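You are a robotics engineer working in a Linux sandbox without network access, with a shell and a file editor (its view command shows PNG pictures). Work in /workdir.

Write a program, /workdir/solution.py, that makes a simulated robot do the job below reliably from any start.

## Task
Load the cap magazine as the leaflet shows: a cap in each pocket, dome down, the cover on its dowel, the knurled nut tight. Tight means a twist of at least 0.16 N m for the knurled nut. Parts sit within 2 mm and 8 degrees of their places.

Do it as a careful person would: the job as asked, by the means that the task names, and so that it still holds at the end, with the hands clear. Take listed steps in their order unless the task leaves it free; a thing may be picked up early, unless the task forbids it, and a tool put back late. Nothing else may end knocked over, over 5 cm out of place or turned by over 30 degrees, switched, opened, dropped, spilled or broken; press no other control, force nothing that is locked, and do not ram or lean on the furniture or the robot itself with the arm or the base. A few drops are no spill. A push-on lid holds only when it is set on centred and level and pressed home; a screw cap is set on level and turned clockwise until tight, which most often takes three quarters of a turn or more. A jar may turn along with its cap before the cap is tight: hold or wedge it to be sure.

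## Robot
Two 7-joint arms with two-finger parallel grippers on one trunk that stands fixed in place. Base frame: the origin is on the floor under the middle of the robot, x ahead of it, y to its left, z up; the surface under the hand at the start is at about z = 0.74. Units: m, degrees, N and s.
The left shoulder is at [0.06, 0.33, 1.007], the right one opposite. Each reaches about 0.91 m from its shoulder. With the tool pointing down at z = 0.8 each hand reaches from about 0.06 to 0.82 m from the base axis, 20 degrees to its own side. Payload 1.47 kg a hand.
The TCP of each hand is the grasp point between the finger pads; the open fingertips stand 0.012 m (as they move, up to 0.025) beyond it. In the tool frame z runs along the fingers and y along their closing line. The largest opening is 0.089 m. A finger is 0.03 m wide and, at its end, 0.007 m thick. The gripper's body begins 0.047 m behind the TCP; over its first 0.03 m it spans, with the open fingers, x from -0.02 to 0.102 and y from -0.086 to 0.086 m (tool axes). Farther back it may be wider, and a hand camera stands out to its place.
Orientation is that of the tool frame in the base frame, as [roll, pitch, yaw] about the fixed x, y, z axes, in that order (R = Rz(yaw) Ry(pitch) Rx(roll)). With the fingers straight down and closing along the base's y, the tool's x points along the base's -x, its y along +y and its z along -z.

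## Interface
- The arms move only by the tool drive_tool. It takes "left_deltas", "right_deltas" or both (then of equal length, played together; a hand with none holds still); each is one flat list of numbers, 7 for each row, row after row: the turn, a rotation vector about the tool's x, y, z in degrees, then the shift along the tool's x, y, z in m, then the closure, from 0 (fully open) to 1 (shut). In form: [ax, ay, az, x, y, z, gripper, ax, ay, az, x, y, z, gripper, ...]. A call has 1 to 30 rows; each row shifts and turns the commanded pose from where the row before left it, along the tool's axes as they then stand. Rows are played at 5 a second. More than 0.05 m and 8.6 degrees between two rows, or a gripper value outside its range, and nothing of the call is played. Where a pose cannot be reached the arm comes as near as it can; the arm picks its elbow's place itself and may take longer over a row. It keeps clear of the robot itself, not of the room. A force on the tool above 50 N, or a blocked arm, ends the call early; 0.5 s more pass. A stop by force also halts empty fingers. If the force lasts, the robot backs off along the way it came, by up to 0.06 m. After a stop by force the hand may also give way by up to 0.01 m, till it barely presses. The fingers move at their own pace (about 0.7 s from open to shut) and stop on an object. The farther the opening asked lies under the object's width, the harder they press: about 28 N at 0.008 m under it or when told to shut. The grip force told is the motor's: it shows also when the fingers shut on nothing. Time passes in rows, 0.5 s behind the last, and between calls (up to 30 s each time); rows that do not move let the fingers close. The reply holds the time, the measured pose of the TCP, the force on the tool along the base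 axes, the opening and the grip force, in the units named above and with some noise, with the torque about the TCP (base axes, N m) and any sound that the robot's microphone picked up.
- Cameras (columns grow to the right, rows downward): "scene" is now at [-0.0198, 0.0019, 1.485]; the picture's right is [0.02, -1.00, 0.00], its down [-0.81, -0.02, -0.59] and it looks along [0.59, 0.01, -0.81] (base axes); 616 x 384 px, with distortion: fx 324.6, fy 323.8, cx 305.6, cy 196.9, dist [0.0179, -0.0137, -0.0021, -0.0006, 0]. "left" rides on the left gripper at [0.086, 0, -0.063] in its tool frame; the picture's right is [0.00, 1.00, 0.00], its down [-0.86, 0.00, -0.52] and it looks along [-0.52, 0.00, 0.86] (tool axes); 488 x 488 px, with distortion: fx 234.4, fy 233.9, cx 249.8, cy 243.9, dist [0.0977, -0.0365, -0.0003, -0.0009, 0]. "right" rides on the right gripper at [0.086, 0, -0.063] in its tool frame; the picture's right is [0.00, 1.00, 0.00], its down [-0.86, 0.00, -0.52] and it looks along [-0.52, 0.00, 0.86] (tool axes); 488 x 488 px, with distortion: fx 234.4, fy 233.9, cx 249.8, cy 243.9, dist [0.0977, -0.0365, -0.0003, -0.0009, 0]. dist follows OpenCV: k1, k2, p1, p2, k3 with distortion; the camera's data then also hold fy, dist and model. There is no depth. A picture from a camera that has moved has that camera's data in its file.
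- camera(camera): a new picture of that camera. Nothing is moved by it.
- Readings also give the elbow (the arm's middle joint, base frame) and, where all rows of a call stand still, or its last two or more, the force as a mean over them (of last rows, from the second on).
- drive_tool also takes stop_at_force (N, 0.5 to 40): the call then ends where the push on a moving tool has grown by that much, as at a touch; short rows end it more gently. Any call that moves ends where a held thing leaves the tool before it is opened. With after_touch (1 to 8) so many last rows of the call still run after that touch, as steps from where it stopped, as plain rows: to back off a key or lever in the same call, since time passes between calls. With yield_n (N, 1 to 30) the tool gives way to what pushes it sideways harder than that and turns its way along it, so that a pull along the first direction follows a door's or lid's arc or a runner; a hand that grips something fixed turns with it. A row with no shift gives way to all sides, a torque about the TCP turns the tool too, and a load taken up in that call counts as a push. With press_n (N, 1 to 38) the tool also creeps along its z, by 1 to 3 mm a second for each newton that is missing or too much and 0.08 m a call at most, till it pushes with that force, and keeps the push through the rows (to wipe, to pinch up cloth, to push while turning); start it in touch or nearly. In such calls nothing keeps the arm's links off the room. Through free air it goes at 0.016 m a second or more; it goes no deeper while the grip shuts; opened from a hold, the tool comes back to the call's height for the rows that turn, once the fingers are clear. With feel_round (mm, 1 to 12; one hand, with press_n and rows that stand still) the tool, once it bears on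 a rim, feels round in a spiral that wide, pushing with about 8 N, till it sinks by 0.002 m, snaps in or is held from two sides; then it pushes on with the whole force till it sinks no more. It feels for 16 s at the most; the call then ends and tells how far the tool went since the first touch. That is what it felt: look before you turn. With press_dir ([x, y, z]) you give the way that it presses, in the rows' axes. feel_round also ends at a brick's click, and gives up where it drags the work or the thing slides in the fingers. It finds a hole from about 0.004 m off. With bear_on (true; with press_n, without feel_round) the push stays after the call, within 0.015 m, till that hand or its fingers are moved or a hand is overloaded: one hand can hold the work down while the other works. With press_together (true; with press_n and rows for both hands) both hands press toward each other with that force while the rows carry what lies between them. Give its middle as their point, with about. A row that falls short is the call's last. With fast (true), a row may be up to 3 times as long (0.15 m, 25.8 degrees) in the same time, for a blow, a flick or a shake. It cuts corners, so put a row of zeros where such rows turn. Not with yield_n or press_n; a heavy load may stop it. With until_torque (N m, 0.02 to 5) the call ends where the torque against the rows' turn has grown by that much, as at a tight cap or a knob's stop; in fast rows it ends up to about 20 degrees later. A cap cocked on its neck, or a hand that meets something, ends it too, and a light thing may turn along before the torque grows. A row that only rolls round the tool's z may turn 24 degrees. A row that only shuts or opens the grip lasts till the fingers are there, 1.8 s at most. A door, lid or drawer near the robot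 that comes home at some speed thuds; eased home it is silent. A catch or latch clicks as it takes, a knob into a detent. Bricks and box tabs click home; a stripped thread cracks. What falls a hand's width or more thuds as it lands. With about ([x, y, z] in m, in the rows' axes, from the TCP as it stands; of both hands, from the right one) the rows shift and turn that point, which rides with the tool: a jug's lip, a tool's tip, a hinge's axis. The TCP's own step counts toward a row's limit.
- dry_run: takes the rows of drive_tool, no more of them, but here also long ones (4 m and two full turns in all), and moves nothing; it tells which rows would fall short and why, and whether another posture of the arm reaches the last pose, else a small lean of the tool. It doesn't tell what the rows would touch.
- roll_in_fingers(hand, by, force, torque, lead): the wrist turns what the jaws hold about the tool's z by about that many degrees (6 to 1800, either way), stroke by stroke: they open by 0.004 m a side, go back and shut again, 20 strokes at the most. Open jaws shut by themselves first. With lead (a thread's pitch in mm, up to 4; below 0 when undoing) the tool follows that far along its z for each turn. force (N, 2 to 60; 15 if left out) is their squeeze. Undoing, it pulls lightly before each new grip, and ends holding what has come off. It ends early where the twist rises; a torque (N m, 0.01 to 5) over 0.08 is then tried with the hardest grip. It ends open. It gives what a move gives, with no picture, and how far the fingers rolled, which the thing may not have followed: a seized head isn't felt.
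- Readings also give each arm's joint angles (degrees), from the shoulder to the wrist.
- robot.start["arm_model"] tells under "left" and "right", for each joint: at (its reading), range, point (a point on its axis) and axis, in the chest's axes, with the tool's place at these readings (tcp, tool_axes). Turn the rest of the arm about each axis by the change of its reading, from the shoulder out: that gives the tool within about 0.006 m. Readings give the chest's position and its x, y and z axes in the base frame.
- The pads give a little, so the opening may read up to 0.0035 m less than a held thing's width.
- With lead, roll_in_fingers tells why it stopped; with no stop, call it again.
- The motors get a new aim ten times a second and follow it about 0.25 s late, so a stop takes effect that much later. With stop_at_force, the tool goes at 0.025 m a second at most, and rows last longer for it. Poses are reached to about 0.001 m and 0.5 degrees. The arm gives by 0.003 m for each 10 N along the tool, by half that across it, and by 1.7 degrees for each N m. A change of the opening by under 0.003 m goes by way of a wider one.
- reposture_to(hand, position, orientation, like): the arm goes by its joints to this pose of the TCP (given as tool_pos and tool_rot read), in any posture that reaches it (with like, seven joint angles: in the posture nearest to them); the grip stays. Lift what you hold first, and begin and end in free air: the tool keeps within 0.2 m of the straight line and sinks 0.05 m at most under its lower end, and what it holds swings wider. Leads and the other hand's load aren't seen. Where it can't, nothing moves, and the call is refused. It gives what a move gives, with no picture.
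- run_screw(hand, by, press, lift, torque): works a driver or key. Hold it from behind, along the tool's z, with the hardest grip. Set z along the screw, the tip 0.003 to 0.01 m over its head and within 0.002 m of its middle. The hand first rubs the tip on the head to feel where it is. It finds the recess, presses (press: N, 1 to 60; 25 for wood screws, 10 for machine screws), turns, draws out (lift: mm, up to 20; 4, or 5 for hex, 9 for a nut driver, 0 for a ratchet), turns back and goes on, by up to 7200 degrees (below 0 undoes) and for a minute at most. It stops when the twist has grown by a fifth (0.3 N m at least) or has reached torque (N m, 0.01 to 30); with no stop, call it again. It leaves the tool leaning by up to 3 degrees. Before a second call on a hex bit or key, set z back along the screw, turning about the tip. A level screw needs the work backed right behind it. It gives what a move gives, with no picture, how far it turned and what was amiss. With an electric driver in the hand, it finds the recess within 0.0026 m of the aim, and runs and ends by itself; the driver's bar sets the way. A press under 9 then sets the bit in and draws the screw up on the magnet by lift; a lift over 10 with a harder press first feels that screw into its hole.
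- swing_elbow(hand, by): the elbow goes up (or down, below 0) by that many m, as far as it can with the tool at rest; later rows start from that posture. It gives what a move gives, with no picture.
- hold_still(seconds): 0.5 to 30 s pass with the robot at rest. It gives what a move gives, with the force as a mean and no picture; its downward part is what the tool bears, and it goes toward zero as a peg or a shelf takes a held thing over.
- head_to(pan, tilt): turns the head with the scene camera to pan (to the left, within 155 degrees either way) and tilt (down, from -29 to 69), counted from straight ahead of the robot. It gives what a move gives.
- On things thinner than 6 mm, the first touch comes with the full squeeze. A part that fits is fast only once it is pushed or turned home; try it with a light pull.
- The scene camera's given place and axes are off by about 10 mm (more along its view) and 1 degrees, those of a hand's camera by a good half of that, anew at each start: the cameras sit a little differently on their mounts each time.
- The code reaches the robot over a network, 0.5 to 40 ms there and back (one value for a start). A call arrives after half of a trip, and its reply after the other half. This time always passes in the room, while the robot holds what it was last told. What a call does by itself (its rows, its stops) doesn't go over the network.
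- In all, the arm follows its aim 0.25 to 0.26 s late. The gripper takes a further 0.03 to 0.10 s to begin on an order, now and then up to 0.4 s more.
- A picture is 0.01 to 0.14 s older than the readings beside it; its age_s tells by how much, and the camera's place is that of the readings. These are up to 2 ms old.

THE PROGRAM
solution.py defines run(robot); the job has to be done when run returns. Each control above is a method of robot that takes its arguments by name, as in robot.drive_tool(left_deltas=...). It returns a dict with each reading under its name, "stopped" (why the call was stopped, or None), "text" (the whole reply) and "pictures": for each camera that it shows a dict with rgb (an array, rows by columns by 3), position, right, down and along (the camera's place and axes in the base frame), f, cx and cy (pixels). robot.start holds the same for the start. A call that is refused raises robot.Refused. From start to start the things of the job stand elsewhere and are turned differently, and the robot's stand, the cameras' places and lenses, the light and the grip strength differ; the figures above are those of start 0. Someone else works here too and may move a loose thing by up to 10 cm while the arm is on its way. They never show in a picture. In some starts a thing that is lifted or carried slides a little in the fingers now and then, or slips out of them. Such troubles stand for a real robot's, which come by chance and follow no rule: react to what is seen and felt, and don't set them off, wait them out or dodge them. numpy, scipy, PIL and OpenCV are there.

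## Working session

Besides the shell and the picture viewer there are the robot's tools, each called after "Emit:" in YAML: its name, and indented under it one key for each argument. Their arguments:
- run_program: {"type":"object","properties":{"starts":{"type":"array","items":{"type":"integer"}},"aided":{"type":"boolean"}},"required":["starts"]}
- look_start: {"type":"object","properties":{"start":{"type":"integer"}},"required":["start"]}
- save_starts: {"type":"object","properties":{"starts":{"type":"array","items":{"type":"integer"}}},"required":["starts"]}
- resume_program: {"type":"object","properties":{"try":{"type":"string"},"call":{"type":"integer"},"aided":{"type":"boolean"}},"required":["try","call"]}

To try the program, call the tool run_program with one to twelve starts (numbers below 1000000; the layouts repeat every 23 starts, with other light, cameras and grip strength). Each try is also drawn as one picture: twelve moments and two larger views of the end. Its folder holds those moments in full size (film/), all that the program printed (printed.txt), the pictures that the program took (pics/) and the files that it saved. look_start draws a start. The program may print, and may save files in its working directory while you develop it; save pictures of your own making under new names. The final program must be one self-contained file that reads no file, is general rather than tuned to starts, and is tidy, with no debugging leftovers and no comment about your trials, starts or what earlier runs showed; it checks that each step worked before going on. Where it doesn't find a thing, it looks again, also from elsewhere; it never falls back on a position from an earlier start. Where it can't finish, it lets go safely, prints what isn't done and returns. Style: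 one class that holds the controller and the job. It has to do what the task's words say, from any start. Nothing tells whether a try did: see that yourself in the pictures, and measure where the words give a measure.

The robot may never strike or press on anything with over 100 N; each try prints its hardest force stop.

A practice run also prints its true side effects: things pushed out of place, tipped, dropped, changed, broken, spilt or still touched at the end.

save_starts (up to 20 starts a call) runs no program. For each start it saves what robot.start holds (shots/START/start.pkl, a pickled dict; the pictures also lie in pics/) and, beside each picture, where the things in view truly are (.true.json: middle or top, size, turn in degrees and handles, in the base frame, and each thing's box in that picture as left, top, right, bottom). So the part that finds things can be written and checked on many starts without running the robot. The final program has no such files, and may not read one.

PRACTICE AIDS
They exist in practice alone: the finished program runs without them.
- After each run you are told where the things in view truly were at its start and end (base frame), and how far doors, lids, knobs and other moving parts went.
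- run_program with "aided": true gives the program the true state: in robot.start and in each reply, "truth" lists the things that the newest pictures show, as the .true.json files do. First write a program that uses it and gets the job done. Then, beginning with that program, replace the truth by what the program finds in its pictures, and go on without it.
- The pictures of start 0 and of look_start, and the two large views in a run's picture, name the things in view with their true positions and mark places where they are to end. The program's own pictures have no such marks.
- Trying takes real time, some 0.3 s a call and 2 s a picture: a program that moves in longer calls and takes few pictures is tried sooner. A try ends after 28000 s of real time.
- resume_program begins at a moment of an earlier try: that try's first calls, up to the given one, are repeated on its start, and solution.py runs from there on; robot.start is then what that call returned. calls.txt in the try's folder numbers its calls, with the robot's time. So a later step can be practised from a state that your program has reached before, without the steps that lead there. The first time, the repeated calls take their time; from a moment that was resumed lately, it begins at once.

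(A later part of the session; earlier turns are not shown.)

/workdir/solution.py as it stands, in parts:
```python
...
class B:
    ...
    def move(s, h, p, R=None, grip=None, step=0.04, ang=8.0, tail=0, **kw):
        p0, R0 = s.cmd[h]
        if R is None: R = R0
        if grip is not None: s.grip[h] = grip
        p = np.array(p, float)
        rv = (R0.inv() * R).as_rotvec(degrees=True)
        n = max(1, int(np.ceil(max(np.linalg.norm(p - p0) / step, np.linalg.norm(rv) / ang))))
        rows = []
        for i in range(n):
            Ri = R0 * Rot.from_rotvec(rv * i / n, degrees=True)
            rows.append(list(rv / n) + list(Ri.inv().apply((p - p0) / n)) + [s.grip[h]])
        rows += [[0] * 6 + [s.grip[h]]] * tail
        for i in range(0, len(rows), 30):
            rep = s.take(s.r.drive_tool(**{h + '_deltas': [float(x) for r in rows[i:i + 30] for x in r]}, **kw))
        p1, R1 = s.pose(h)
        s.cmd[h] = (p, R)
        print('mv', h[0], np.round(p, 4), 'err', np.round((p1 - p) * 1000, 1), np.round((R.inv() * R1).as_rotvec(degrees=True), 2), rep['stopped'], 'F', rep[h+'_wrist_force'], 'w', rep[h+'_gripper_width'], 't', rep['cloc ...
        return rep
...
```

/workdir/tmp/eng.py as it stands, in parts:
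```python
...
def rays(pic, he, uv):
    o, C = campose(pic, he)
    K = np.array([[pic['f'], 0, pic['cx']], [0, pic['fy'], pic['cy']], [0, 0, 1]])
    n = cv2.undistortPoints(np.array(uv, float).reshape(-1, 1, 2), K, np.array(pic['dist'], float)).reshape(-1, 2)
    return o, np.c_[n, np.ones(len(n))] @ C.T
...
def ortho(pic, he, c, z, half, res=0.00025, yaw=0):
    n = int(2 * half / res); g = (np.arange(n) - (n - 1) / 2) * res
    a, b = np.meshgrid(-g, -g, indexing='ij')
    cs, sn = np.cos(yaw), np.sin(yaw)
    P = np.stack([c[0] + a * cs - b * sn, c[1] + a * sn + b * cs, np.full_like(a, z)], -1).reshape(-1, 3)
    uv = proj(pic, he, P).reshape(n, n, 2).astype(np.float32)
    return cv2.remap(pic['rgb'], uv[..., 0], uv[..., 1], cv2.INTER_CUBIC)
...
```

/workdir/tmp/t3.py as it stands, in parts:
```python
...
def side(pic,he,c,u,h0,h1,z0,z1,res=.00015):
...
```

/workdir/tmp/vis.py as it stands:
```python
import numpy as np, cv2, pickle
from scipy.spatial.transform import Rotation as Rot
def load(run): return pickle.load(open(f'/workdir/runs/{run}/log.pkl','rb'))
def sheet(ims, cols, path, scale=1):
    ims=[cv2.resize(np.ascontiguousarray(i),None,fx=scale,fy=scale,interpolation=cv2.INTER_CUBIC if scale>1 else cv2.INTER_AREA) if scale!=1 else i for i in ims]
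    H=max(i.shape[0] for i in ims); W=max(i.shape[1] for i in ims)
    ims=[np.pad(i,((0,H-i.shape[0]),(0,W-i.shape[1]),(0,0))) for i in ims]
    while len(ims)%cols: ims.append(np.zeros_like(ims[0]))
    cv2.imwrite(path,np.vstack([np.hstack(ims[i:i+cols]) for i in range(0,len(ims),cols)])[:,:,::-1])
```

View /workdir/tmp/a.png

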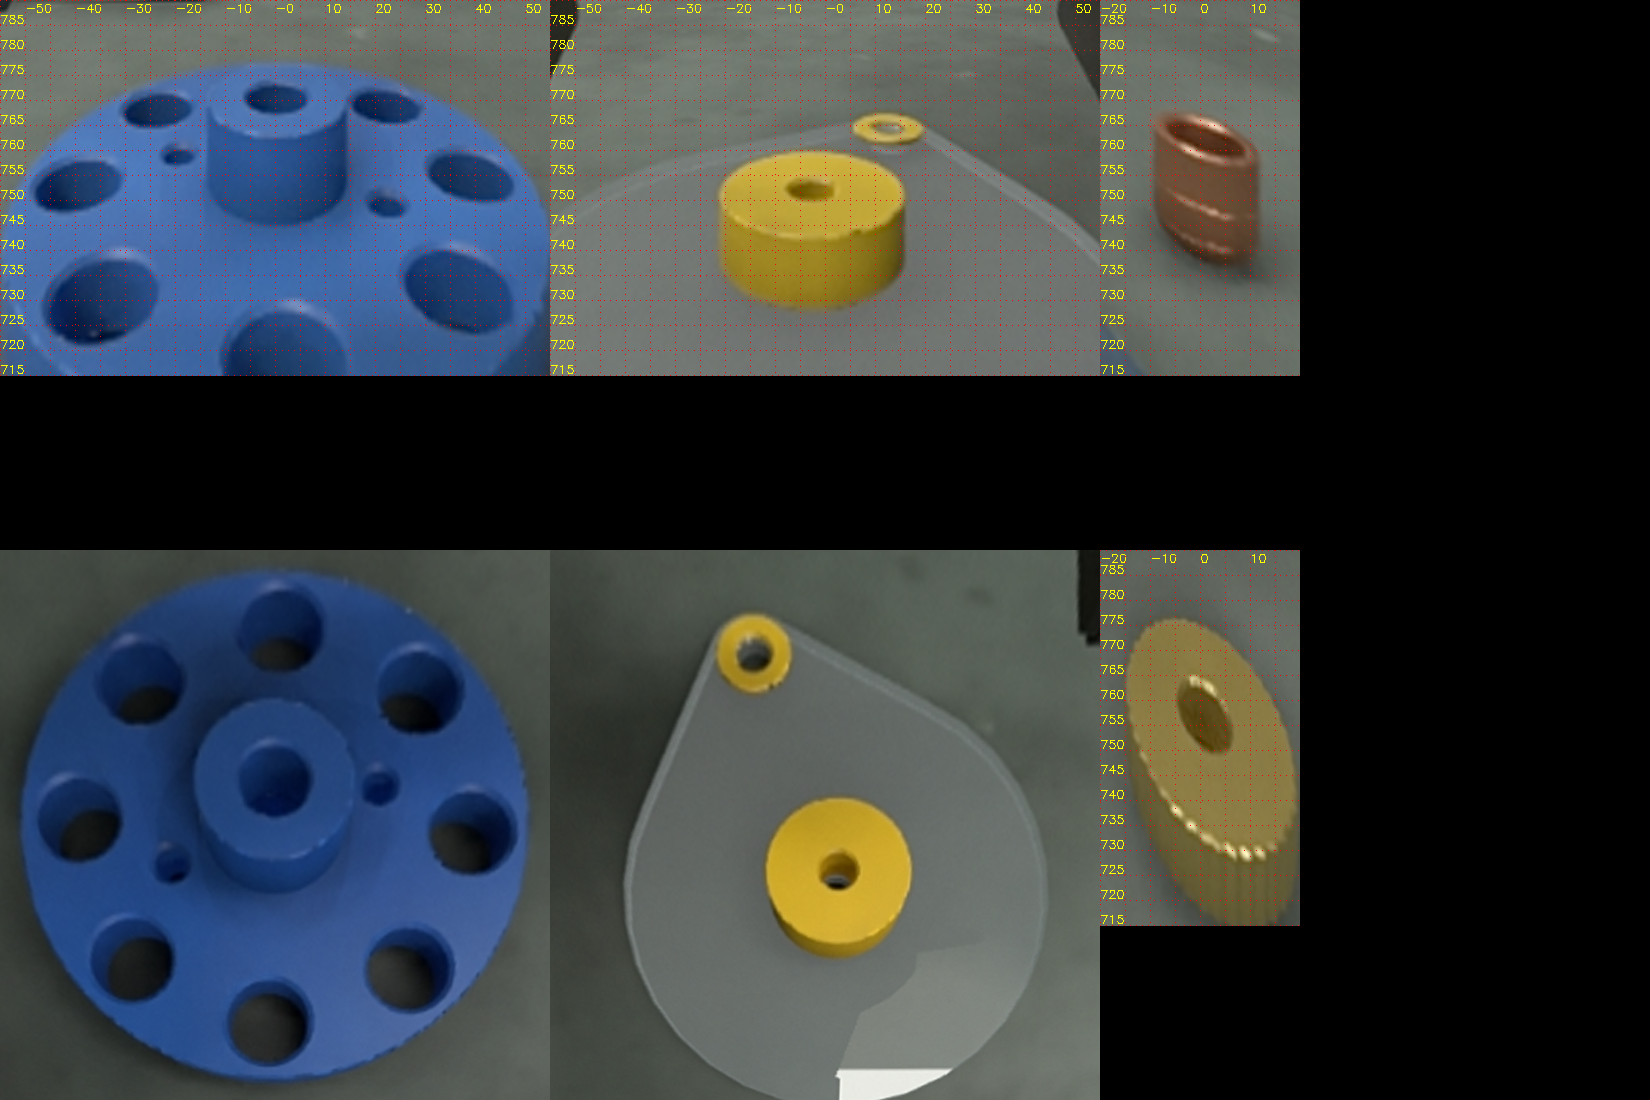

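```bash
cd /workdir; cat > tmp/t5.py <<'EOF'
import sys,json; sys.path.insert(0,'tmp')
from vis import *; from eng import *
np.set_printoptions(suppress=True,linewidth=200)
out={}; ims=[]
for s in range(23):
    d=pickle.load(open(f'shots/{s}/start.pkl','rb'))
    seen={}
    for c in ['scene','left','right']:
        for t in json.load(open(f'shots/{s}/pics/000_{c}.true.json'))['things']: seen[(t['name'],tuple(t['centre']))]=t
    pic=d['pictures']['scene']
    im=ortho(pic,np.zeros(6),(.62,0),.75,.6,.002).astype(np.float32)
    w=np.median(im[250:400,100:500].reshape(-1,3),0); a=im/w
    b=(a[...,2]-a[...,0])/(a[...,2]+a[...,0]+.1)
    best=(-9,)
    for yaw in range(-20,21,2):
        g=(np.arange(121)-60)*.002; X,Y=np.meshgrid(-g,-g,indexing='ij'); cs,sn=np.cos(np.radians(yaw)),np.sin(np.radians(yaw))
        u,v=X*cs+Y*sn,-X*sn+Y*cs
        pl=(abs(u)<.0775)&(abs(v)<.085); dish=np.hypot(u-.02,v)<.058; ring=(abs(u)<.1)&(abs(v)<.11)&~pl
        k=(pl&~dish)/(pl&~dish).sum()-.5*dish/dish.sum()-.5*ring/ring.sum()
        r=cv2.filter2D(np.clip(b,0,.2),-1,k.astype(np.float32)); i=np.unravel_index(r.argmax(),r.shape)
        if r.max()>best[0]: best=(r.max(),.62-(i[0]-299.5)*.002,-(i[1]-299.5)*.002,yaw)
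    c=np.array(best[1:3]); R=Rot.from_euler('z',best[3],degrees=True).as_matrix()[:2,:2]
    rel=np.array([(np.array(t['centre'][:2])-c)@R for t in seen.values() if t['name']!='leaflet'])
    lf=[(np.round((np.array(t['centre'][:2])-c)@R,3),t['yaw']-best[3]) for t in seen.values() if t['name']=='leaflet']
    sp=c+R@[-.0077,0]
    far=sorted([round(min(np.hypot(t['centre'][0]-.06,t['centre'][1]-y) for y in(.33,-.33)),2) for t in seen.values() if t['name']!='leaflet'])[-3:]
    print(s,np.round(best,3),'dL,dR',np.round([np.hypot(sp[0]-.06,sp[1]-y) for y in (.33,-.33)],3),lf,np.round(rel.min(0),2),np.round(rel.max(0),2),[float(f) for f in far], d['left_tool_pos'][2],d['right_tool_pos'][2])
    out[s]=best[1:]
    ims.append(ortho(pic,np.zeros(6),c,.745,.6,.004,np.radians(best[3]))[25:250])
pickle.dump(out,open('tmp/bases.pkl','wb'))
sheet(ims,6,'tmp/a.png')
EOF
python3 tmp/t5.py
```

```text
0 [ 0.125  0.615 -0.001 -2.   ] dL,dR [0.639 0.639] [] [-0.26 -0.4 ] [0.14 0.39] [0.6, 0.69, 0.76] 1.0415 1.0501
1 [ 0.131  0.639 -0.029 -2.   ] dL,dR [0.675 0.646] [] [-0.17 -0.41] [0.13 0.37] [0.69, 0.72, 0.76] 1.0661 1.0298
2 [0.135 0.569 0.043 0.   ] dL,dR [0.578 0.625] [] [-0.18 -0.38] [0.17 0.48] [0.66, 0.69, 0.72] 1.1236 1.0971
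3 [0.13  0.633 0.065 0.   ] dL,dR [0.624 0.69 ] [] [-0.21 -0.39] [0.15 0.32] [0.63, 0.7, 0.79] 1.0929 1.0874
4 [0.124 0.575 0.045 0.   ] dL,dR [0.582 0.631] [] [-0.2  -0.43] [0.14 0.34] [0.63, 0.71, 0.72] 1.0911 1.0968
5 [ 0.126  0.627 -0.055  0.   ] dL,dR [0.679 0.623] [] [-0.19 -0.34] [0.19 0.42] [0.7, 0.76, 0.81] 1.1179 1.0992
6 [0.129 0.625 0.065 0.   ] dL,dR [0.617 0.683] [] [-0.19 -0.36] [0.19 0.28] [0.73, 0.77, 0.77] 1.0256 1.1173
7 [ 0.131  0.575 -0.103 -2.   ] dL,dR [0.667 0.556] [] [-0.13 -0.39] [0.16 0.4 ] [0.67, 0.67, 0.73] 1.079 1.0672
8 [ 0.132  0.629 -0.051  0.   ] dL,dR [0.678 0.627] [] [-0.25 -0.35] [0.15 0.41] [0.7, 0.71, 0.78] 1.0948 1.0336
9 [ 0.125  0.641 -0.057  0.   ] dL,dR [0.692 0.635] [] [-0.23 -0.24] [0.13 0.34] [0.67, 0.72, 0.72] 1.0454 1.0989
10 [ 0.123  0.617 -0.103  0.   ] dL,dR [0.699 0.594] [] [-0.16 -0.33] [0.17 0.32] [0.69, 0.74, 0.76] 1.117 1.0582
11 [ 0.133  0.653 -0.053 -2.   ] dL,dR [0.699 0.648] [] [-0.23 -0.18] [0.14 0.31] [0.72, 0.73, 0.75] 1.123 1.0493
12 [0.128 0.629 0.105 0.   ] dL,dR [0.605 0.71 ] [] [-0.15 -0.36] [0.14 0.21] [0.68, 0.73, 0.76] 1.098 1.0975
13 [0.127 0.633 0.111 0.   ] dL,dR [0.606 0.717] [] [-0.17 -0.27] [0.14 0.28] [0.71, 0.72, 0.74] 1.1152 1.0249
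14 [ 0.117  0.589 -0.087 -2.   ] dL,dR [0.667 0.575] [] [-0.21 -0.32] [0.18 0.47] [0.7, 0.72, 0.74] 1.0406 1.1157
15 [ 0.127  0.623 -0.003  0.   ] dL,dR [0.647 0.644] [] [-0.26 -0.25] [0.19 0.45] [0.67, 0.75, 0.82] 1.1052 1.1132
16 [ 0.134  0.583  0.023 -2.   ] dL,dR [0.6   0.625] [] [-0.2  -0.33] [0.18 0.47] [0.69, 0.71, 0.75] 1.0535 1.0198
17 [0.134 0.583 0.073 0.   ] dL,dR [0.576 0.654] [] [-0.24 -0.29] [0.17 0.4 ] [0.68, 0.71, 0.75] 1.0617 1.0214
18 [ 0.129  0.591  0.069 -2.   ] dL,dR [0.585 0.658] [] [-0.19 -0.3 ] [0.11 0.38] [0.63, 0.64, 0.67] 1.1149 1.1151
19 [0.128 0.603 0.035 0.   ] dL,dR [0.611 0.648] [] [-0.21 -0.18] [0.14 0.39] [0.71, 0.71, 0.74] 1.0728 1.0538
20 [ 0.13   0.587 -0.035 -2.   ] dL,dR [0.635 0.597] [] [-0.22 -0.36] [0.18 0.36] [0.66, 0.72, 0.76] 1.1022 1.0358
21 [ 0.126  0.589 -0.087 -2.   ] dL,dR [0.667 0.575] [] [-0.14 -0.4 ] [0.18 0.45] [0.65, 0.7, 0.7] 1.111 1.0422
22 [ 0.121  0.593 -0.039 -2.   ] dL,dR [0.642 0.601] [] [-0.2  -0.35] [0.17 0.36] [0.71, 0.73, 0.76] 1.0759 1.0808
```

View /workdir/tmp/a.png

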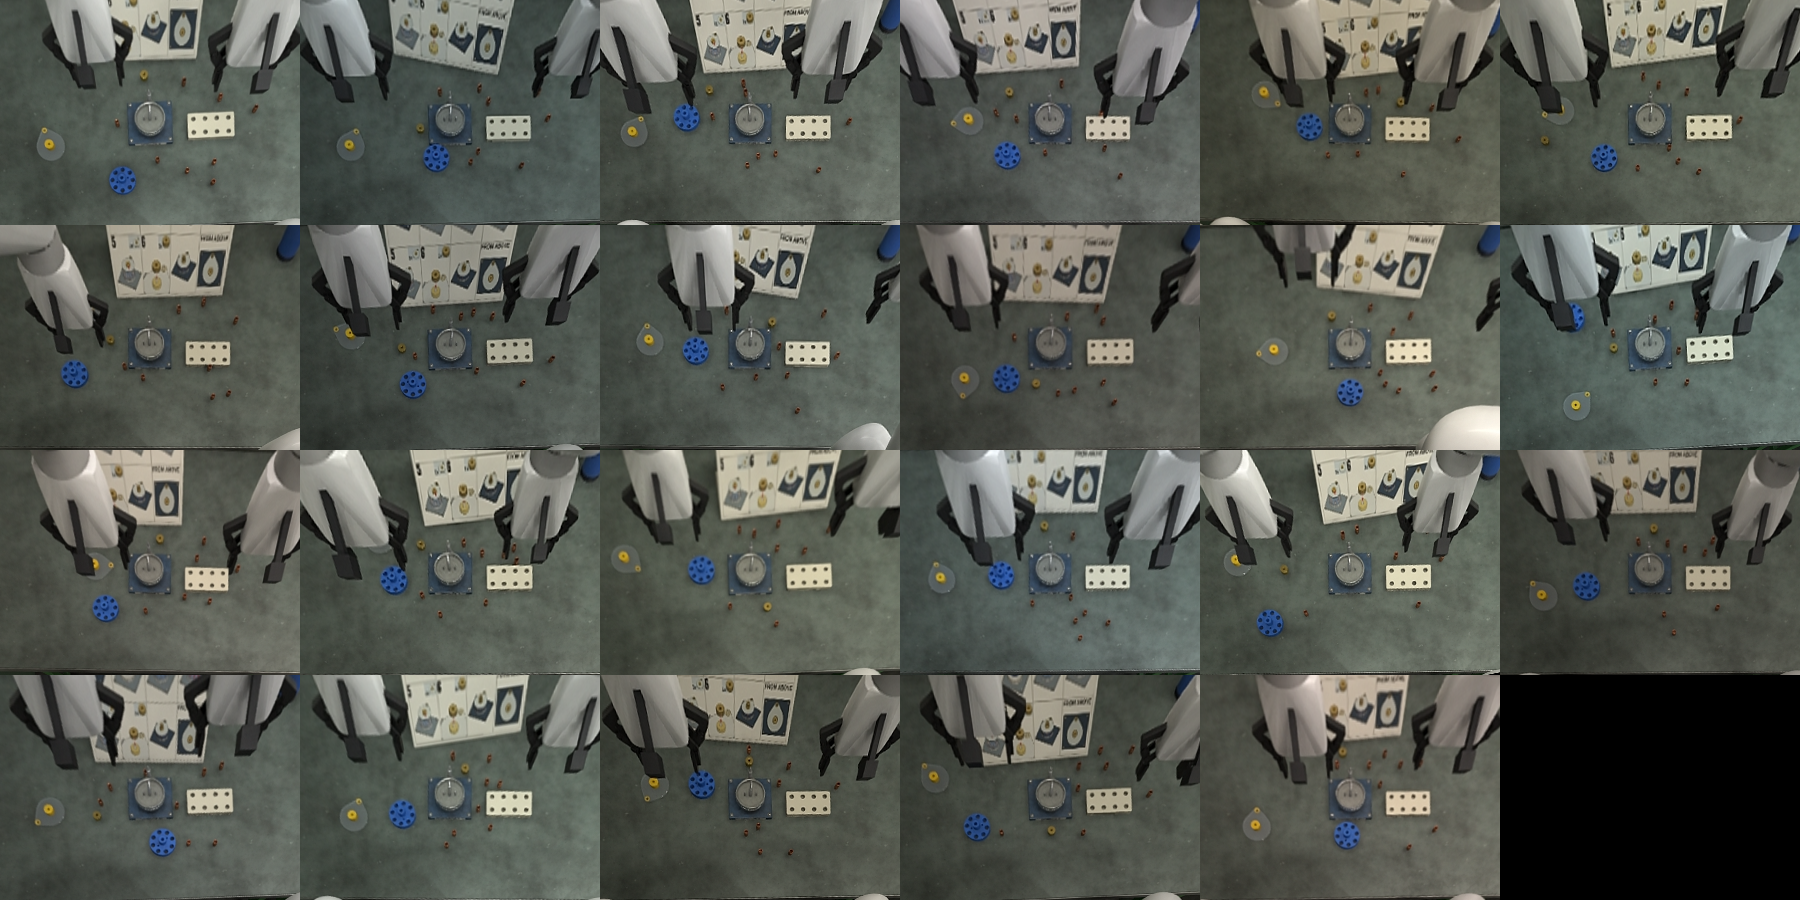

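```bash
cd /workdir; cat > tmp/t6.py <<'EOF'
import sys,json; sys.path.insert(0,'tmp')
from vis import *; from eng import *
import matplotlib
np.set_printoptions(suppress=True,linewidth=200,precision=2)
B=pickle.load(open('tmp/bases.pkl','rb'))
st={}; ws=[]
for s in range(23):
    d=pickle.load(open(f'shots/{s}/start.pkl','rb'))
    for c in ['scene','left','right']:
        pic=d['pictures'][c]; a=pic['rgb'].astype(np.float32)
        w=np.median((a[:280] if c!='scene' else a[150:280,150:470]).reshape(-1,3),0); ws.append([w[0]/w[1],w[2]/w[1],w[1]])
        a=a/w
        for t in json.load(open(f'shots/{s}/pics/000_{c}.true.json'))['things']:
            l,tp,r,b=t['box']; p=a[max(0,tp-4):b+4,max(0,l-4):r+4].reshape(-1,3)
            warm=(p[:,0]-p[:,2])/(p[:,0]+p[:,2]+.3)
            sg=-1 if 'rotor' in t['name'] else 1
            m=sg*warm>.6*np.percentile(sg*warm,99)
            q=np.median(p[m],0)
            st.setdefault((t['name'],c=='scene'),[]).append([(q[0]-q[2])/(q[0]+q[2]+.3),(q[1]-q[2])/(q[0]-q[2]),q.max()])
print(np.percentile(ws,[0,10,50,90,100],axis=0).T)
for k,v in sorted(st.items()): print(k,len(v),*np.nanpercentile(v,[0,5,50,95,100],axis=0).T)
he=np.load('tmp/x0.npy')[:6]; L4=load('004_start0')
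def tri(obs):
    A=np.zeros((3,3)); b=np.zeros(3)
    for i,(u,v) in obs:
        o,d=rays(L4[i]['pic'],he,[[487.25-u/2*1952/1932,487.25-v/2*1952/1932]]); d=d[0]/np.linalg.norm(d); M=np.eye(3)-np.outer(d,d); A+=M; b+=M@o
    return np.linalg.solve(A,b)*1000
print('foot l',tri([(1,(263,823)),(2,(1222-966,628))]),'foot r',tri([(3,(872,1804-966)),(4,(1881-966,1612-966))]))
print('mid',tri([(1,(515,502)),(2,(1497-966,299))]), 'top', tri([(1,(737,235)),(3,(376,1193-966))]))
EOF
python3 tmp/t6.py 2>&1 | tail -20
```

```text
Traceback (most recent call last):
  File "/workdir/tmp/t6.py", line 3, in <module>
    import matplotlib
ModuleNotFoundError: No module named 'matplotlib'
```

```bash
cd /workdir; sed -i '/import matplotlib/d' tmp/t6.py; sed -i "s/^print('mid'.*/print('mid',tri([(1,(515,502)),(2,(1497-966,299))]), 'mid2', tri([(3,(588,1464-966)),(4,(1571-966,1262-966))]), 'top', tri([(1,(515,240)),(3,(166,1198-966))]))/" tmp/t6.py; python3 tmp/t6.py 2>&1 | tail -20; python3 - <<'EOF'
import sys; sys.path.insert(0,'tmp')
from vis import *; from eng import *; from t3 import side
he=np.load('tmp/x0.npy')[:6]
L4=load('004_start0'); L=load('005_start0')
p=L[35]['pic']; r=L[35]['read']
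ims=[]
for k in (33,34,35):
    p=dict(L[k]['pic']); r=L[k]['read']
    R=Rot.from_euler('xyz',r['left_tool_rot'],degrees=True); t=np.array(r['left_tool_pos'])+[-.0007,.0006,.0009]
    F=R.inv()
    M=Rot.from_euler('x',180,degrees=True)*F
    p['position']=M.apply(p['position']-t)
    for n in('right','down','along'): p[n]=M.apply(p[n])
    print(r['left_gripper_width'])
    ims.append(side(p,he,(.015,0),(0,1),-.06,.06,-.035,.05,.0002))
sheet(ims,3,'tmp/a.png')
EOF
```

```text
Traceback (most recent call last):
  File "/workdir/tmp/t6.py", line 13, in <module>
    l,tp,r,b=t['box']; p=a[max(0,tp-4):b+4,max(0,l-4):r+4].reshape(-1,3)
             ~^^^^^^^
KeyError: 'box'
0.045
0.0269
0.0
```

View /workdir/tmp/a.png

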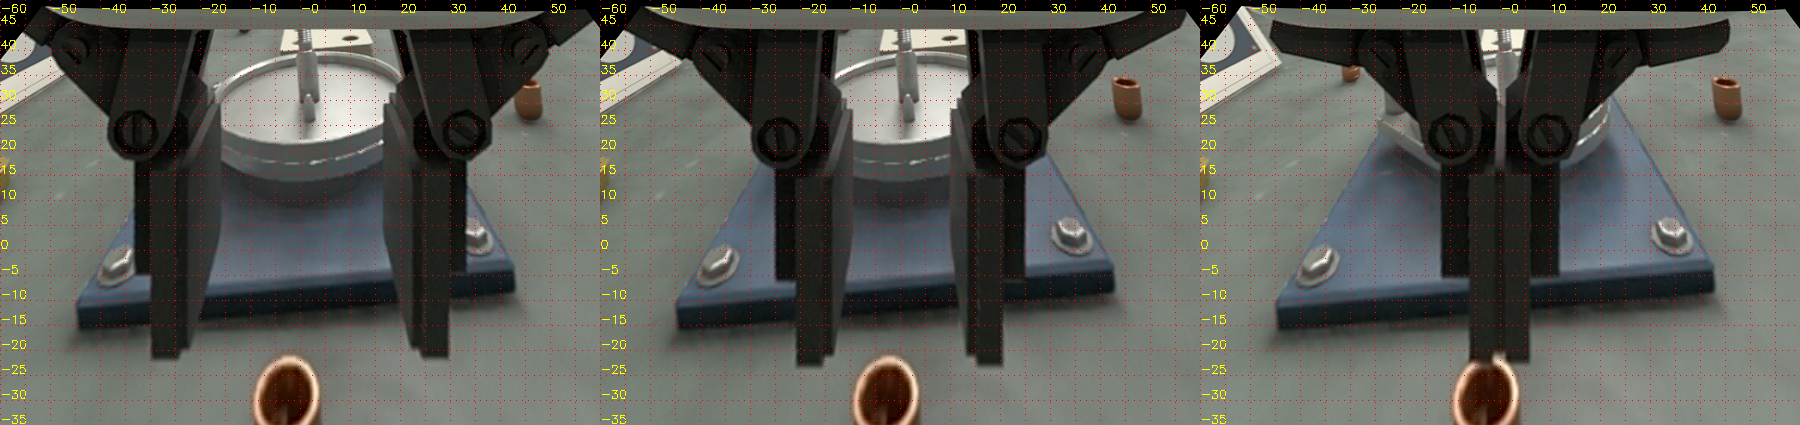

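```bash
cd /workdir; sed -i "s/            l,tp,r,b=t\['box'\]/            if 'box' not in t: continue\n            l,tp,r,b=t['box']/" tmp/t6.py; python3 tmp/t6.py 2>&1 | tail -20
```

```text
    return _quantile_unchecked(
        a, q, axis, out, overwrite_input, method, keepdims, weights)
    return _ureduce(a,
                    func=_quantile_ureduce_func,
    ...<5 lines>...
                    overwrite_input=overwrite_input,
                    method=method)
    r = func(a, **kwargs)
    result = _quantile(arr,
                       quantiles=q,
    ...<2 lines>...
                       out=out,
                       weights=wgt)
    slices_having_nans = np.isnan(arr[-1, ...])
                                  ~~~^^^^^^^^^
IndexError: index -1 is out of bounds for axis 0 with size 0
```

```bash
cd /workdir; sed -i "s/^            warm=/            if not len(p): continue\n            warm=/" tmp/t6.py; python3 tmp/t6.py 2>&1 | grep -v -i warn | tail -20
```

```text
[[  0.84   0.89   0.93   0.98   1.02]
 [  0.84   0.88   0.92   0.96   1.03]
 [ 66.    72.6   88.    98.2  116.  ]]
('blue rotor', False) 41 [-0.59 -0.51 -0.48 -0.39 -0.33] [0.67 0.68 0.69 0.73 0.76] [0.88 1.1  1.69 2.02 2.07]
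('blue rotor', True) 23 [-0.5  -0.49 -0.47 -0.42 -0.41] [0.68 0.69 0.7  0.72 0.73] [1.52 1.55 1.7  1.84 1.93]
('clear cover', False) 30 [0.01 0.1  0.62 0.63 0.63] [0.64 0.69 0.72 1.02 2.  ] [0.89 0.96 2.27 2.5  2.56]
('clear cover', True) 22 [0.03 0.32 0.54 0.59 0.59] [0.67 0.68 0.71 0.73 0.74] [0.22 1.17 2.13 2.28 2.36]
('domed copper cap', False) 324 [0.18 0.29 0.36 0.59 0.7 ] [0.2  0.25 0.31 0.35 0.41] [0.45 0.62 0.79 1.33 2.14]
('domed copper cap', True) 162 [0.23 0.24 0.32 0.49 0.67] [0.22 0.26 0.31 0.36 0.48] [0.54 0.64 0.8  0.96 1.2 ]
('knurled nut', False) 40 [0.25 0.32 0.36 0.54 0.57] [0.62 0.63 0.66 0.72 0.73] [0.69 0.78 1.2  1.6  1.72]
('knurled nut', True) 23 [0.29 0.3  0.32 0.38 0.43] [0.58 0.61 0.65 0.67 0.69] [0.74 1.01 1.34 1.65 1.71]
foot l [830.13 236.82 745.07] foot r [ 819.38 -183.76  747.2 ]
mid [897.07 124.49 865.98] mid2 [887.91 -75.75 867.41] top [956.42 123.98 978.63]
```

```bash
cd /workdir; python3 - <<'EOF'
import sys; sys.path.insert(0,'tmp')
from vis import *
np.set_printoptions(suppress=True,linewidth=200,precision=2)
M=[];Q=[]
for s in range(23):
    d=pickle.load(open(f'shots/{s}/start.pkl','rb'))
    for h in('left','right'):
        p=d['pictures'][h]; R=Rot.from_euler('xyz',d[h+'_tool_rot'],degrees=True)
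        C=np.array([p['right'],p['down'],p['along']]).T
        M.append([*R.inv().apply(p['position']-np.array(d[h+'_tool_pos']))*1000,*Rot.from_matrix(R.inv().as_matrix()@C).as_euler('xyz',degrees=True),p['f'],*d[h+'_tool_pos'],*np.abs(d[h+'_tool_rot'])]); Q.append(d[h+'_joint angles'])
M=np.array(M);Q=np.array(Q)
for k in(0,1): print(M[k::2].mean(0),M[k::2].std(0),M[k::2].min(0),M[k::2].max(0),Q[k::2].min(0),Q[k::2].max(0),sep='\n')
L=load('005_start0'); A=[];b=[]
for l in L[:22]:
    r=l['read']; R=Rot.from_euler('xyz',r['left_tool_rot'],degrees=True).as_matrix()
    A.append(np.c_[R,np.eye(3)]); b.append(l['pic']['position']-np.array(r['left_tool_pos']))
print(np.linalg.lstsq(np.vstack(A),np.concatenate(b),rcond=None)[0]*1000)
EOF
```

```text
[ 86.04  -0.05 -63.95 -31.16  -0.    89.96 234.4    0.39   0.14   1.09 180.     0.   179.99]
[0.64 0.47 0.3  0.04 0.06 0.06 0.   0.03 0.06 0.03 0.   0.02 0.03]
[ 85.1   -0.9  -64.4  -31.23  -0.1   89.86 234.4    0.34   0.02   1.03 180.     0.   179.9 ]
[ 87.1    0.9  -62.9  -31.06   0.13  90.09 234.4    0.46   0.24   1.12 180.     0.1  180.  ]
[  23.2  -36.5  -46.9   84.5  -22.9   74.6 -158.2]
[  77.6    6.7   15.4  126.4    1.1   94.1 -137.6]
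[ 86.14  -0.01 -63.42 -31.16  -0.01  89.98 234.4    0.4   -0.23   1.07 180.     0.01 179.97]
[0.28 0.28 0.33 0.04 0.05 0.07 0.   0.03 0.11 0.03 0.02 0.03 0.05]
[ 85.59  -0.6  -63.7  -31.24  -0.1   89.88 234.4    0.35  -0.57   1.02 179.9    0.   179.9 ]
[ 86.7    0.6  -62.   -31.07   0.1   90.12 234.4    0.47  -0.11   1.12 180.     0.1  180.  ]
[ -70.   -46.7  -54.4  107.2  -35.8   71.9 -158.9]
[ 87.4  -7.7  46.1 128.7  22.2  98.5 160.2]
[ 86.18   0.01 -63.27  -0.76   0.55   0.84]
```

```bash
cd /workdir; cat > core.py <<'EOF'
"""Loads the cap magazine: the rotor, eight caps, the cover and the knurled nut.

Poses are 4 x 4 matrices in the robot's base frame. A part's frame has its origin in the middle
of its underside and z along its axis; the magazine's frame stands on the bench under the
spindle, with x toward the dowel. The tool's attitude is told by its heading (the side that its
camera is on) and its tilt (the fingers swung out toward that side).
"""
from types import SimpleNamespace as Record

import cv2
import numpy as np
from scipy.ndimage import gaussian_filter1d, map_coordinates
from scipy.optimize import least_squares
from scipy.spatial.transform import Rotation

HANDS = ('left', 'right')
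SIDE = {'left': 1, 'right': -1}
DOWN = np.diag([1.0, -1.0, -1.0])
CAMERA_MOUNT = np.array([0.0861, 0.0, -0.0632])
FULL_OPENING = 0.0889
BENCH_GUESS = 0.74

# The magazine: heights over the bench, and places in its own frame.
PLATE_MIDDLE, PLATE_HALF, PLATE_TOP = np.array([0.0077, 0.0]), np.array([0.0776, 0.085]), 0.011
DISH_RADIUS, DISH_RIM, DISH_FLOOR = 0.0556, 0.0426, 0.035
SPINDLE_TOP, DOWEL_TOP, DOWEL_AT = 0.0905, 0.077, 0.0635
DISC_RADIUS, DISC_TOP = 0.0505, 0.014
POCKET_AT, POCKET_RADIUS, PIN_AT = 0.0393, 0.0085, 0.022
POCKET_ANGLES = np.radians(22.5 + 45 * np.arange(8))
THREAD_PITCH = 1.25
NUT_TORQUE = 0.3

# rings: (radius, height) of the outline; width: what the fingers grip; floor: how low they go.
PARTS = {
    'rotor': Record(rings=((0.0505, 0), (0.0505, 0.014), (0.014, 0.030)), width=0.028, top=0.030,
                    floor=0.017, radius=0.0505),
    'cap': Record(rings=((0.0055, 0), (0.008, 0.003), (0.008, 0.023)), width=0.016, top=0.023,
                  floor=0.013, radius=0.008),
    'cover': Record(rings=((0.055, 0), (0.055, 0.004), (0.017, 0.016)), width=0.034, top=0.016,
                    floor=0.0062, radius=0.055),
    'nut': Record(rings=((0.015, 0), (0.015, 0.018)), width=0.030, top=0.018,
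                  floor=0.004, radius=0.015),
}


class MagazineLoader:
    def __init__(self, robot):
        self.robot = robot
        self.now = dict(robot.start)
        self.closure = dict.fromkeys(HANDS, 0.0)
        self.bias = {hand: np.zeros(3) for hand in HANDS}
        self.mount_error = {camera: np.zeros(6) for camera in (*HANDS, 'scene')}
        self.bench_colour = {}
        self.magazine = {}
        self.parked = set()
        self.things = []
        self.tray = None
        self.leaflet = None
        self.rotor = None
        self.filled = set()
        self.covered = False
        self.held = {}

    # ------------------------------------------------------------------ geometry

    @staticmethod
    def pose(position=(0, 0, 0), turn=0.0, axes=None):
        pose = np.eye(4)
        cos, sin = np.cos(turn), np.sin(turn)
        pose[:3, :3] = [[cos, -sin, 0], [sin, cos, 0], [0, 0, 1]] if axes is None else axes
        pose[:3, 3] = position
        return pose

    @staticmethod
    def carry(pose, points):
        return np.asarray(points) @ pose[:3, :3].T + pose[:3, 3]

    @staticmethod
    def wrap(angle):
        return (angle + np.pi) % (2 * np.pi) - np.pi

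    @staticmethod
    def turn_of(pose):
        return np.arctan2(pose[1, 0], pose[0, 0])

    @staticmethod
    def shifted(pose, shift):
        pose = pose.copy()
        pose[:3, 3] += shift
        return pose

    @staticmethod
    def attitude(heading, tilt=0.0, bank=0.0):
        return Rotation.from_euler('ZYX', [heading, -tilt, bank]).as_matrix() @ DOWN

    @staticmethod
    def angles_of(tool):
        return Rotation.from_matrix(tool[:3, :3] @ DOWN).as_euler('ZYX') * [1, -1, 1]

    @staticmethod
    def ring(radius, height, count, middle=(0, 0)):
        angle = (np.arange(count) + 0.5) * 2 * np.pi / count
        return np.stack([middle[0] + radius * np.cos(angle), middle[1] + radius * np.sin(angle),
                         np.full(count, height)], 1)

    @staticmethod
    def tip_length(opening):
        """How far the fingertips stand beyond the TCP; the fingers swing on 55 mm links."""
        return np.sqrt(0.055 ** 2 - (opening / 2 - 0.009) ** 2) - 0.030

    def gripper_boxes(self, opening):
        """The hand as boxes (lower and upper corner) in the tool frame."""
        inner, tip = opening / 2, self.tip_length(opening)
        boxes = [((0.068, -0.02, -0.085), (0.102, 0.02, -0.047)),
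                 ((-0.02, -0.06, -0.077), (0.02, 0.06, -0.047)),
                 ((-0.042, -0.062, -0.15), (0.042, 0.062, -0.077))]
        for thickness, half, far, near in ((0.0065, 0.015, 0.0, 0.013), (0.012, 0.015, 0.013, 0.04),
                                           (0.02, 0.018, 0.04, 0.05), (0.044, 0.02, 0.05, 0.07)):
            boxes.append(((-half, inner, tip - near), (half, inner + thickness, tip - far)))
            boxes.append(((-half, -inner - thickness, tip - near), (half, -inner, tip - far)))
        return np.array(boxes)

    def gripper_points(self, opening):
        points = []
        for low, high in self.gripper_boxes(opening):
            step = 0.008 if high[2] > -0.02 else 0.016
            counts = np.ceil((high - low) / step).astype(int) + 1
            grid = np.stack(np.meshgrid(*map(np.linspace, low, high, counts)), -1).reshape(-1, 3)
            points.append(grid[((grid == low) | (grid == high)).any(1)])
        return np.vstack(points)

    def part_points(self, kind):
        points = [self.ring(radius, height, 24 if radius > 0.02 else 8)
                  for radius, height in PARTS[kind].rings]
        if kind == 'cover':
            points.append(self.ring(0.011, 0, 8, (DOWEL_AT, 0)))
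        return np.vstack(points)

    def middle_of(self, thing):
        return self.carry(thing.pose, [0, 0, PARTS[thing.kind].top / 2])

    # ------------------------------------------------------------------ the arms

    def ask(self, control, **arguments):
        reply = getattr(self.robot, control)(**arguments)
        self.now.update(reply)
        return reply

    def tool(self, hand):
        axes = Rotation.from_euler('xyz', self.now[hand + '_tool_rot'], degrees=True).as_matrix()
        return self.pose(self.now[hand + '_tool_pos'] + self.bias[hand], axes=axes)

    def opening(self, hand):
        return self.now[hand + '_gripper_width']

    def shoulder(self, hand):
        return np.array([0.06, 0.33 * SIDE[hand], 1.007])

    def bearing(self, hand, point):
        offset = np.asarray(point)[:2] - self.shoulder(hand)[:2]
        return np.arctan2(offset[1], offset[0])

    def strain(self, hand, tool):
        """The wrist's spare reach (m) and the last joint's turn from its middle, for a pose."""
        along = tool[:3, 2]
        wrist = tool[:3, 3] - 0.247 * along
        offset = wrist - self.shoulder(hand)
        axial = offset @ along
        radial = np.linalg.norm(offset - axial * along)
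        heading = np.arctan2(tool[0, 1], -tool[1, 1])
        return 0.649 - np.hypot(axial, radial - 0.076), self.wrap(heading - self.bearing(hand, wrist))

    def within_reach(self, hand, tool, spare=0.02):
        """The pose, drawn toward the shoulder as far as the arm needs."""
        bearing = self.bearing(hand, tool[:3, 3])
        while self.strain(hand, tool)[0] < spare:
            tool = self.shifted(tool, [-0.005 * np.cos(bearing), -0.005 * np.sin(bearing), 0])
        return tool

    def between(self, hand, start, end, step=0.03, turn=np.radians(7.5)):
        """Poses along a straight move that turns the way the wrist joint allows."""
        angles = []
        for tool in (start, end):
            bearing = self.bearing(hand, tool[:3, 3] - 0.247 * tool[:3, 2])
            heading, tilt, bank = self.angles_of(tool)
            angles.append(np.array([bearing + self.wrap(heading - bearing), tilt, bank]))
        shift, change = end[:3, 3] - start[:3, 3], angles[1] - angles[0]
        count = int(max(np.linalg.norm(shift) / step, np.linalg.norm(change) / turn)) + 1
        return [self.pose(start[:3, 3] + shift * share, axes=self.attitude(*(angles[0] + change * share)))
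                for share in np.arange(1, count + 1) / count]

    def move(self, hand, *targets, step=0.03, rest=0, **options):
        """Drives through the targets; tells why the arm stopped, or None."""
        self.parked.discard(hand)
        last, rows = self.tool(hand), []
        for target in targets:
            for tool in self.between(hand, last, target, step):
                change = np.linalg.inv(last) @ tool
                turn = Rotation.from_matrix(change[:3, :3]).as_rotvec(degrees=True)
                rows.append([*turn, *change[:3, 3], self.closure[hand]])
                last = tool
        rows += [[0.0] * 6 + [self.closure[hand]]] * rest
        for first in range(0, len(rows), 30):
            deltas = [float(value) for row in rows[first:first + 30] for value in row]
            stopped = self.ask('drive_tool', **{hand + '_deltas': deltas}, **options)['stopped']
            if stopped:
                return stopped
        return None

    def miss(self, hand, target):
        """The tool's distance from a pose, a degree counted as 2 mm."""
        change = np.linalg.inv(self.tool(hand)) @ target
        return max(np.linalg.norm(change[:3, 3]), Rotation.from_matrix(change[:3, :3]).magnitude() * 0.115)

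    def settle(self, hand, target, within=0.0005):
        for _ in range(5):
            if self.miss(hand, target) < within:
                break
            self.move(hand, target, step=0.01)
        return self.miss(hand, target) < 0.002

    def set_fingers(self, hand, opening):
        closure = float(np.clip(1 - opening / FULL_OPENING, 0, 1))
        if closure != self.closure[hand]:
            self.closure[hand] = closure
            self.ask('drive_tool', **{hand + '_deltas': [0.0] * 6 + [closure]})

    def park(self, hand):
        """Stands the arm aside, elbow up and last joint in the middle of its range."""
        if hand in self.parked:
            return
        tool = self.tool(hand)
        if tool[2, 3] < 0.98:
            self.travel(hand, self.rest_pose(hand))
        rest = self.rest_pose(hand)
        try:
            self.ask('reposture_to', hand=hand, position=rest[:3, 3].tolist(),
                     orientation=Rotation.from_matrix(rest[:3, :3]).as_euler('xyz', degrees=True).tolist(),
                     like=[-20.0, -20.0, 0.0, 120.0, 0.0, 70.0, 0.0])
        except self.robot.Refused:
            self.move(hand, rest)
        self.parked.add(hand)

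    def rest_pose(self, hand):
        position = [0.38, 0.47 * SIDE[hand], 1.03]
        return self.pose(position, axes=self.attitude(self.bearing(hand, position)))

    def travel(self, hand, target, ignore=None):
        """Goes up, across and down to the target, no higher than what stands between asks for."""
        self.park(HANDS[1 - HANDS.index(hand)])
        start = self.tool(hand)
        points = self.gripper_points(max(self.opening(hand), 0.016))
        if hand in self.held:
            held = self.held[hand]
            points = np.vstack([points, self.carry(held.in_tool, self.part_points(held.thing.kind))])
        for height in np.arange(min(start[2, 3], target[2, 3]), 0.97, 0.015):
            ends = [self.within_reach(hand, self.shifted(end, [0, 0, max(0, height - end[2, 3])]), 0.005)
                    for end in (start, target)]
            way = [ends[0], *self.between(hand, *ends, step=0.015)]
            if all(self.clearance(hand, self.carry(tool, points), ignore) > 0.014 for tool in way):
                break
        stopped = self.move(hand, *ends, target, rest=1)
        if not stopped and self.miss(hand, target) > 0.004:
            stopped = self.move(hand, target, rest=1)
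        return not stopped and self.miss(hand, target) < 0.006

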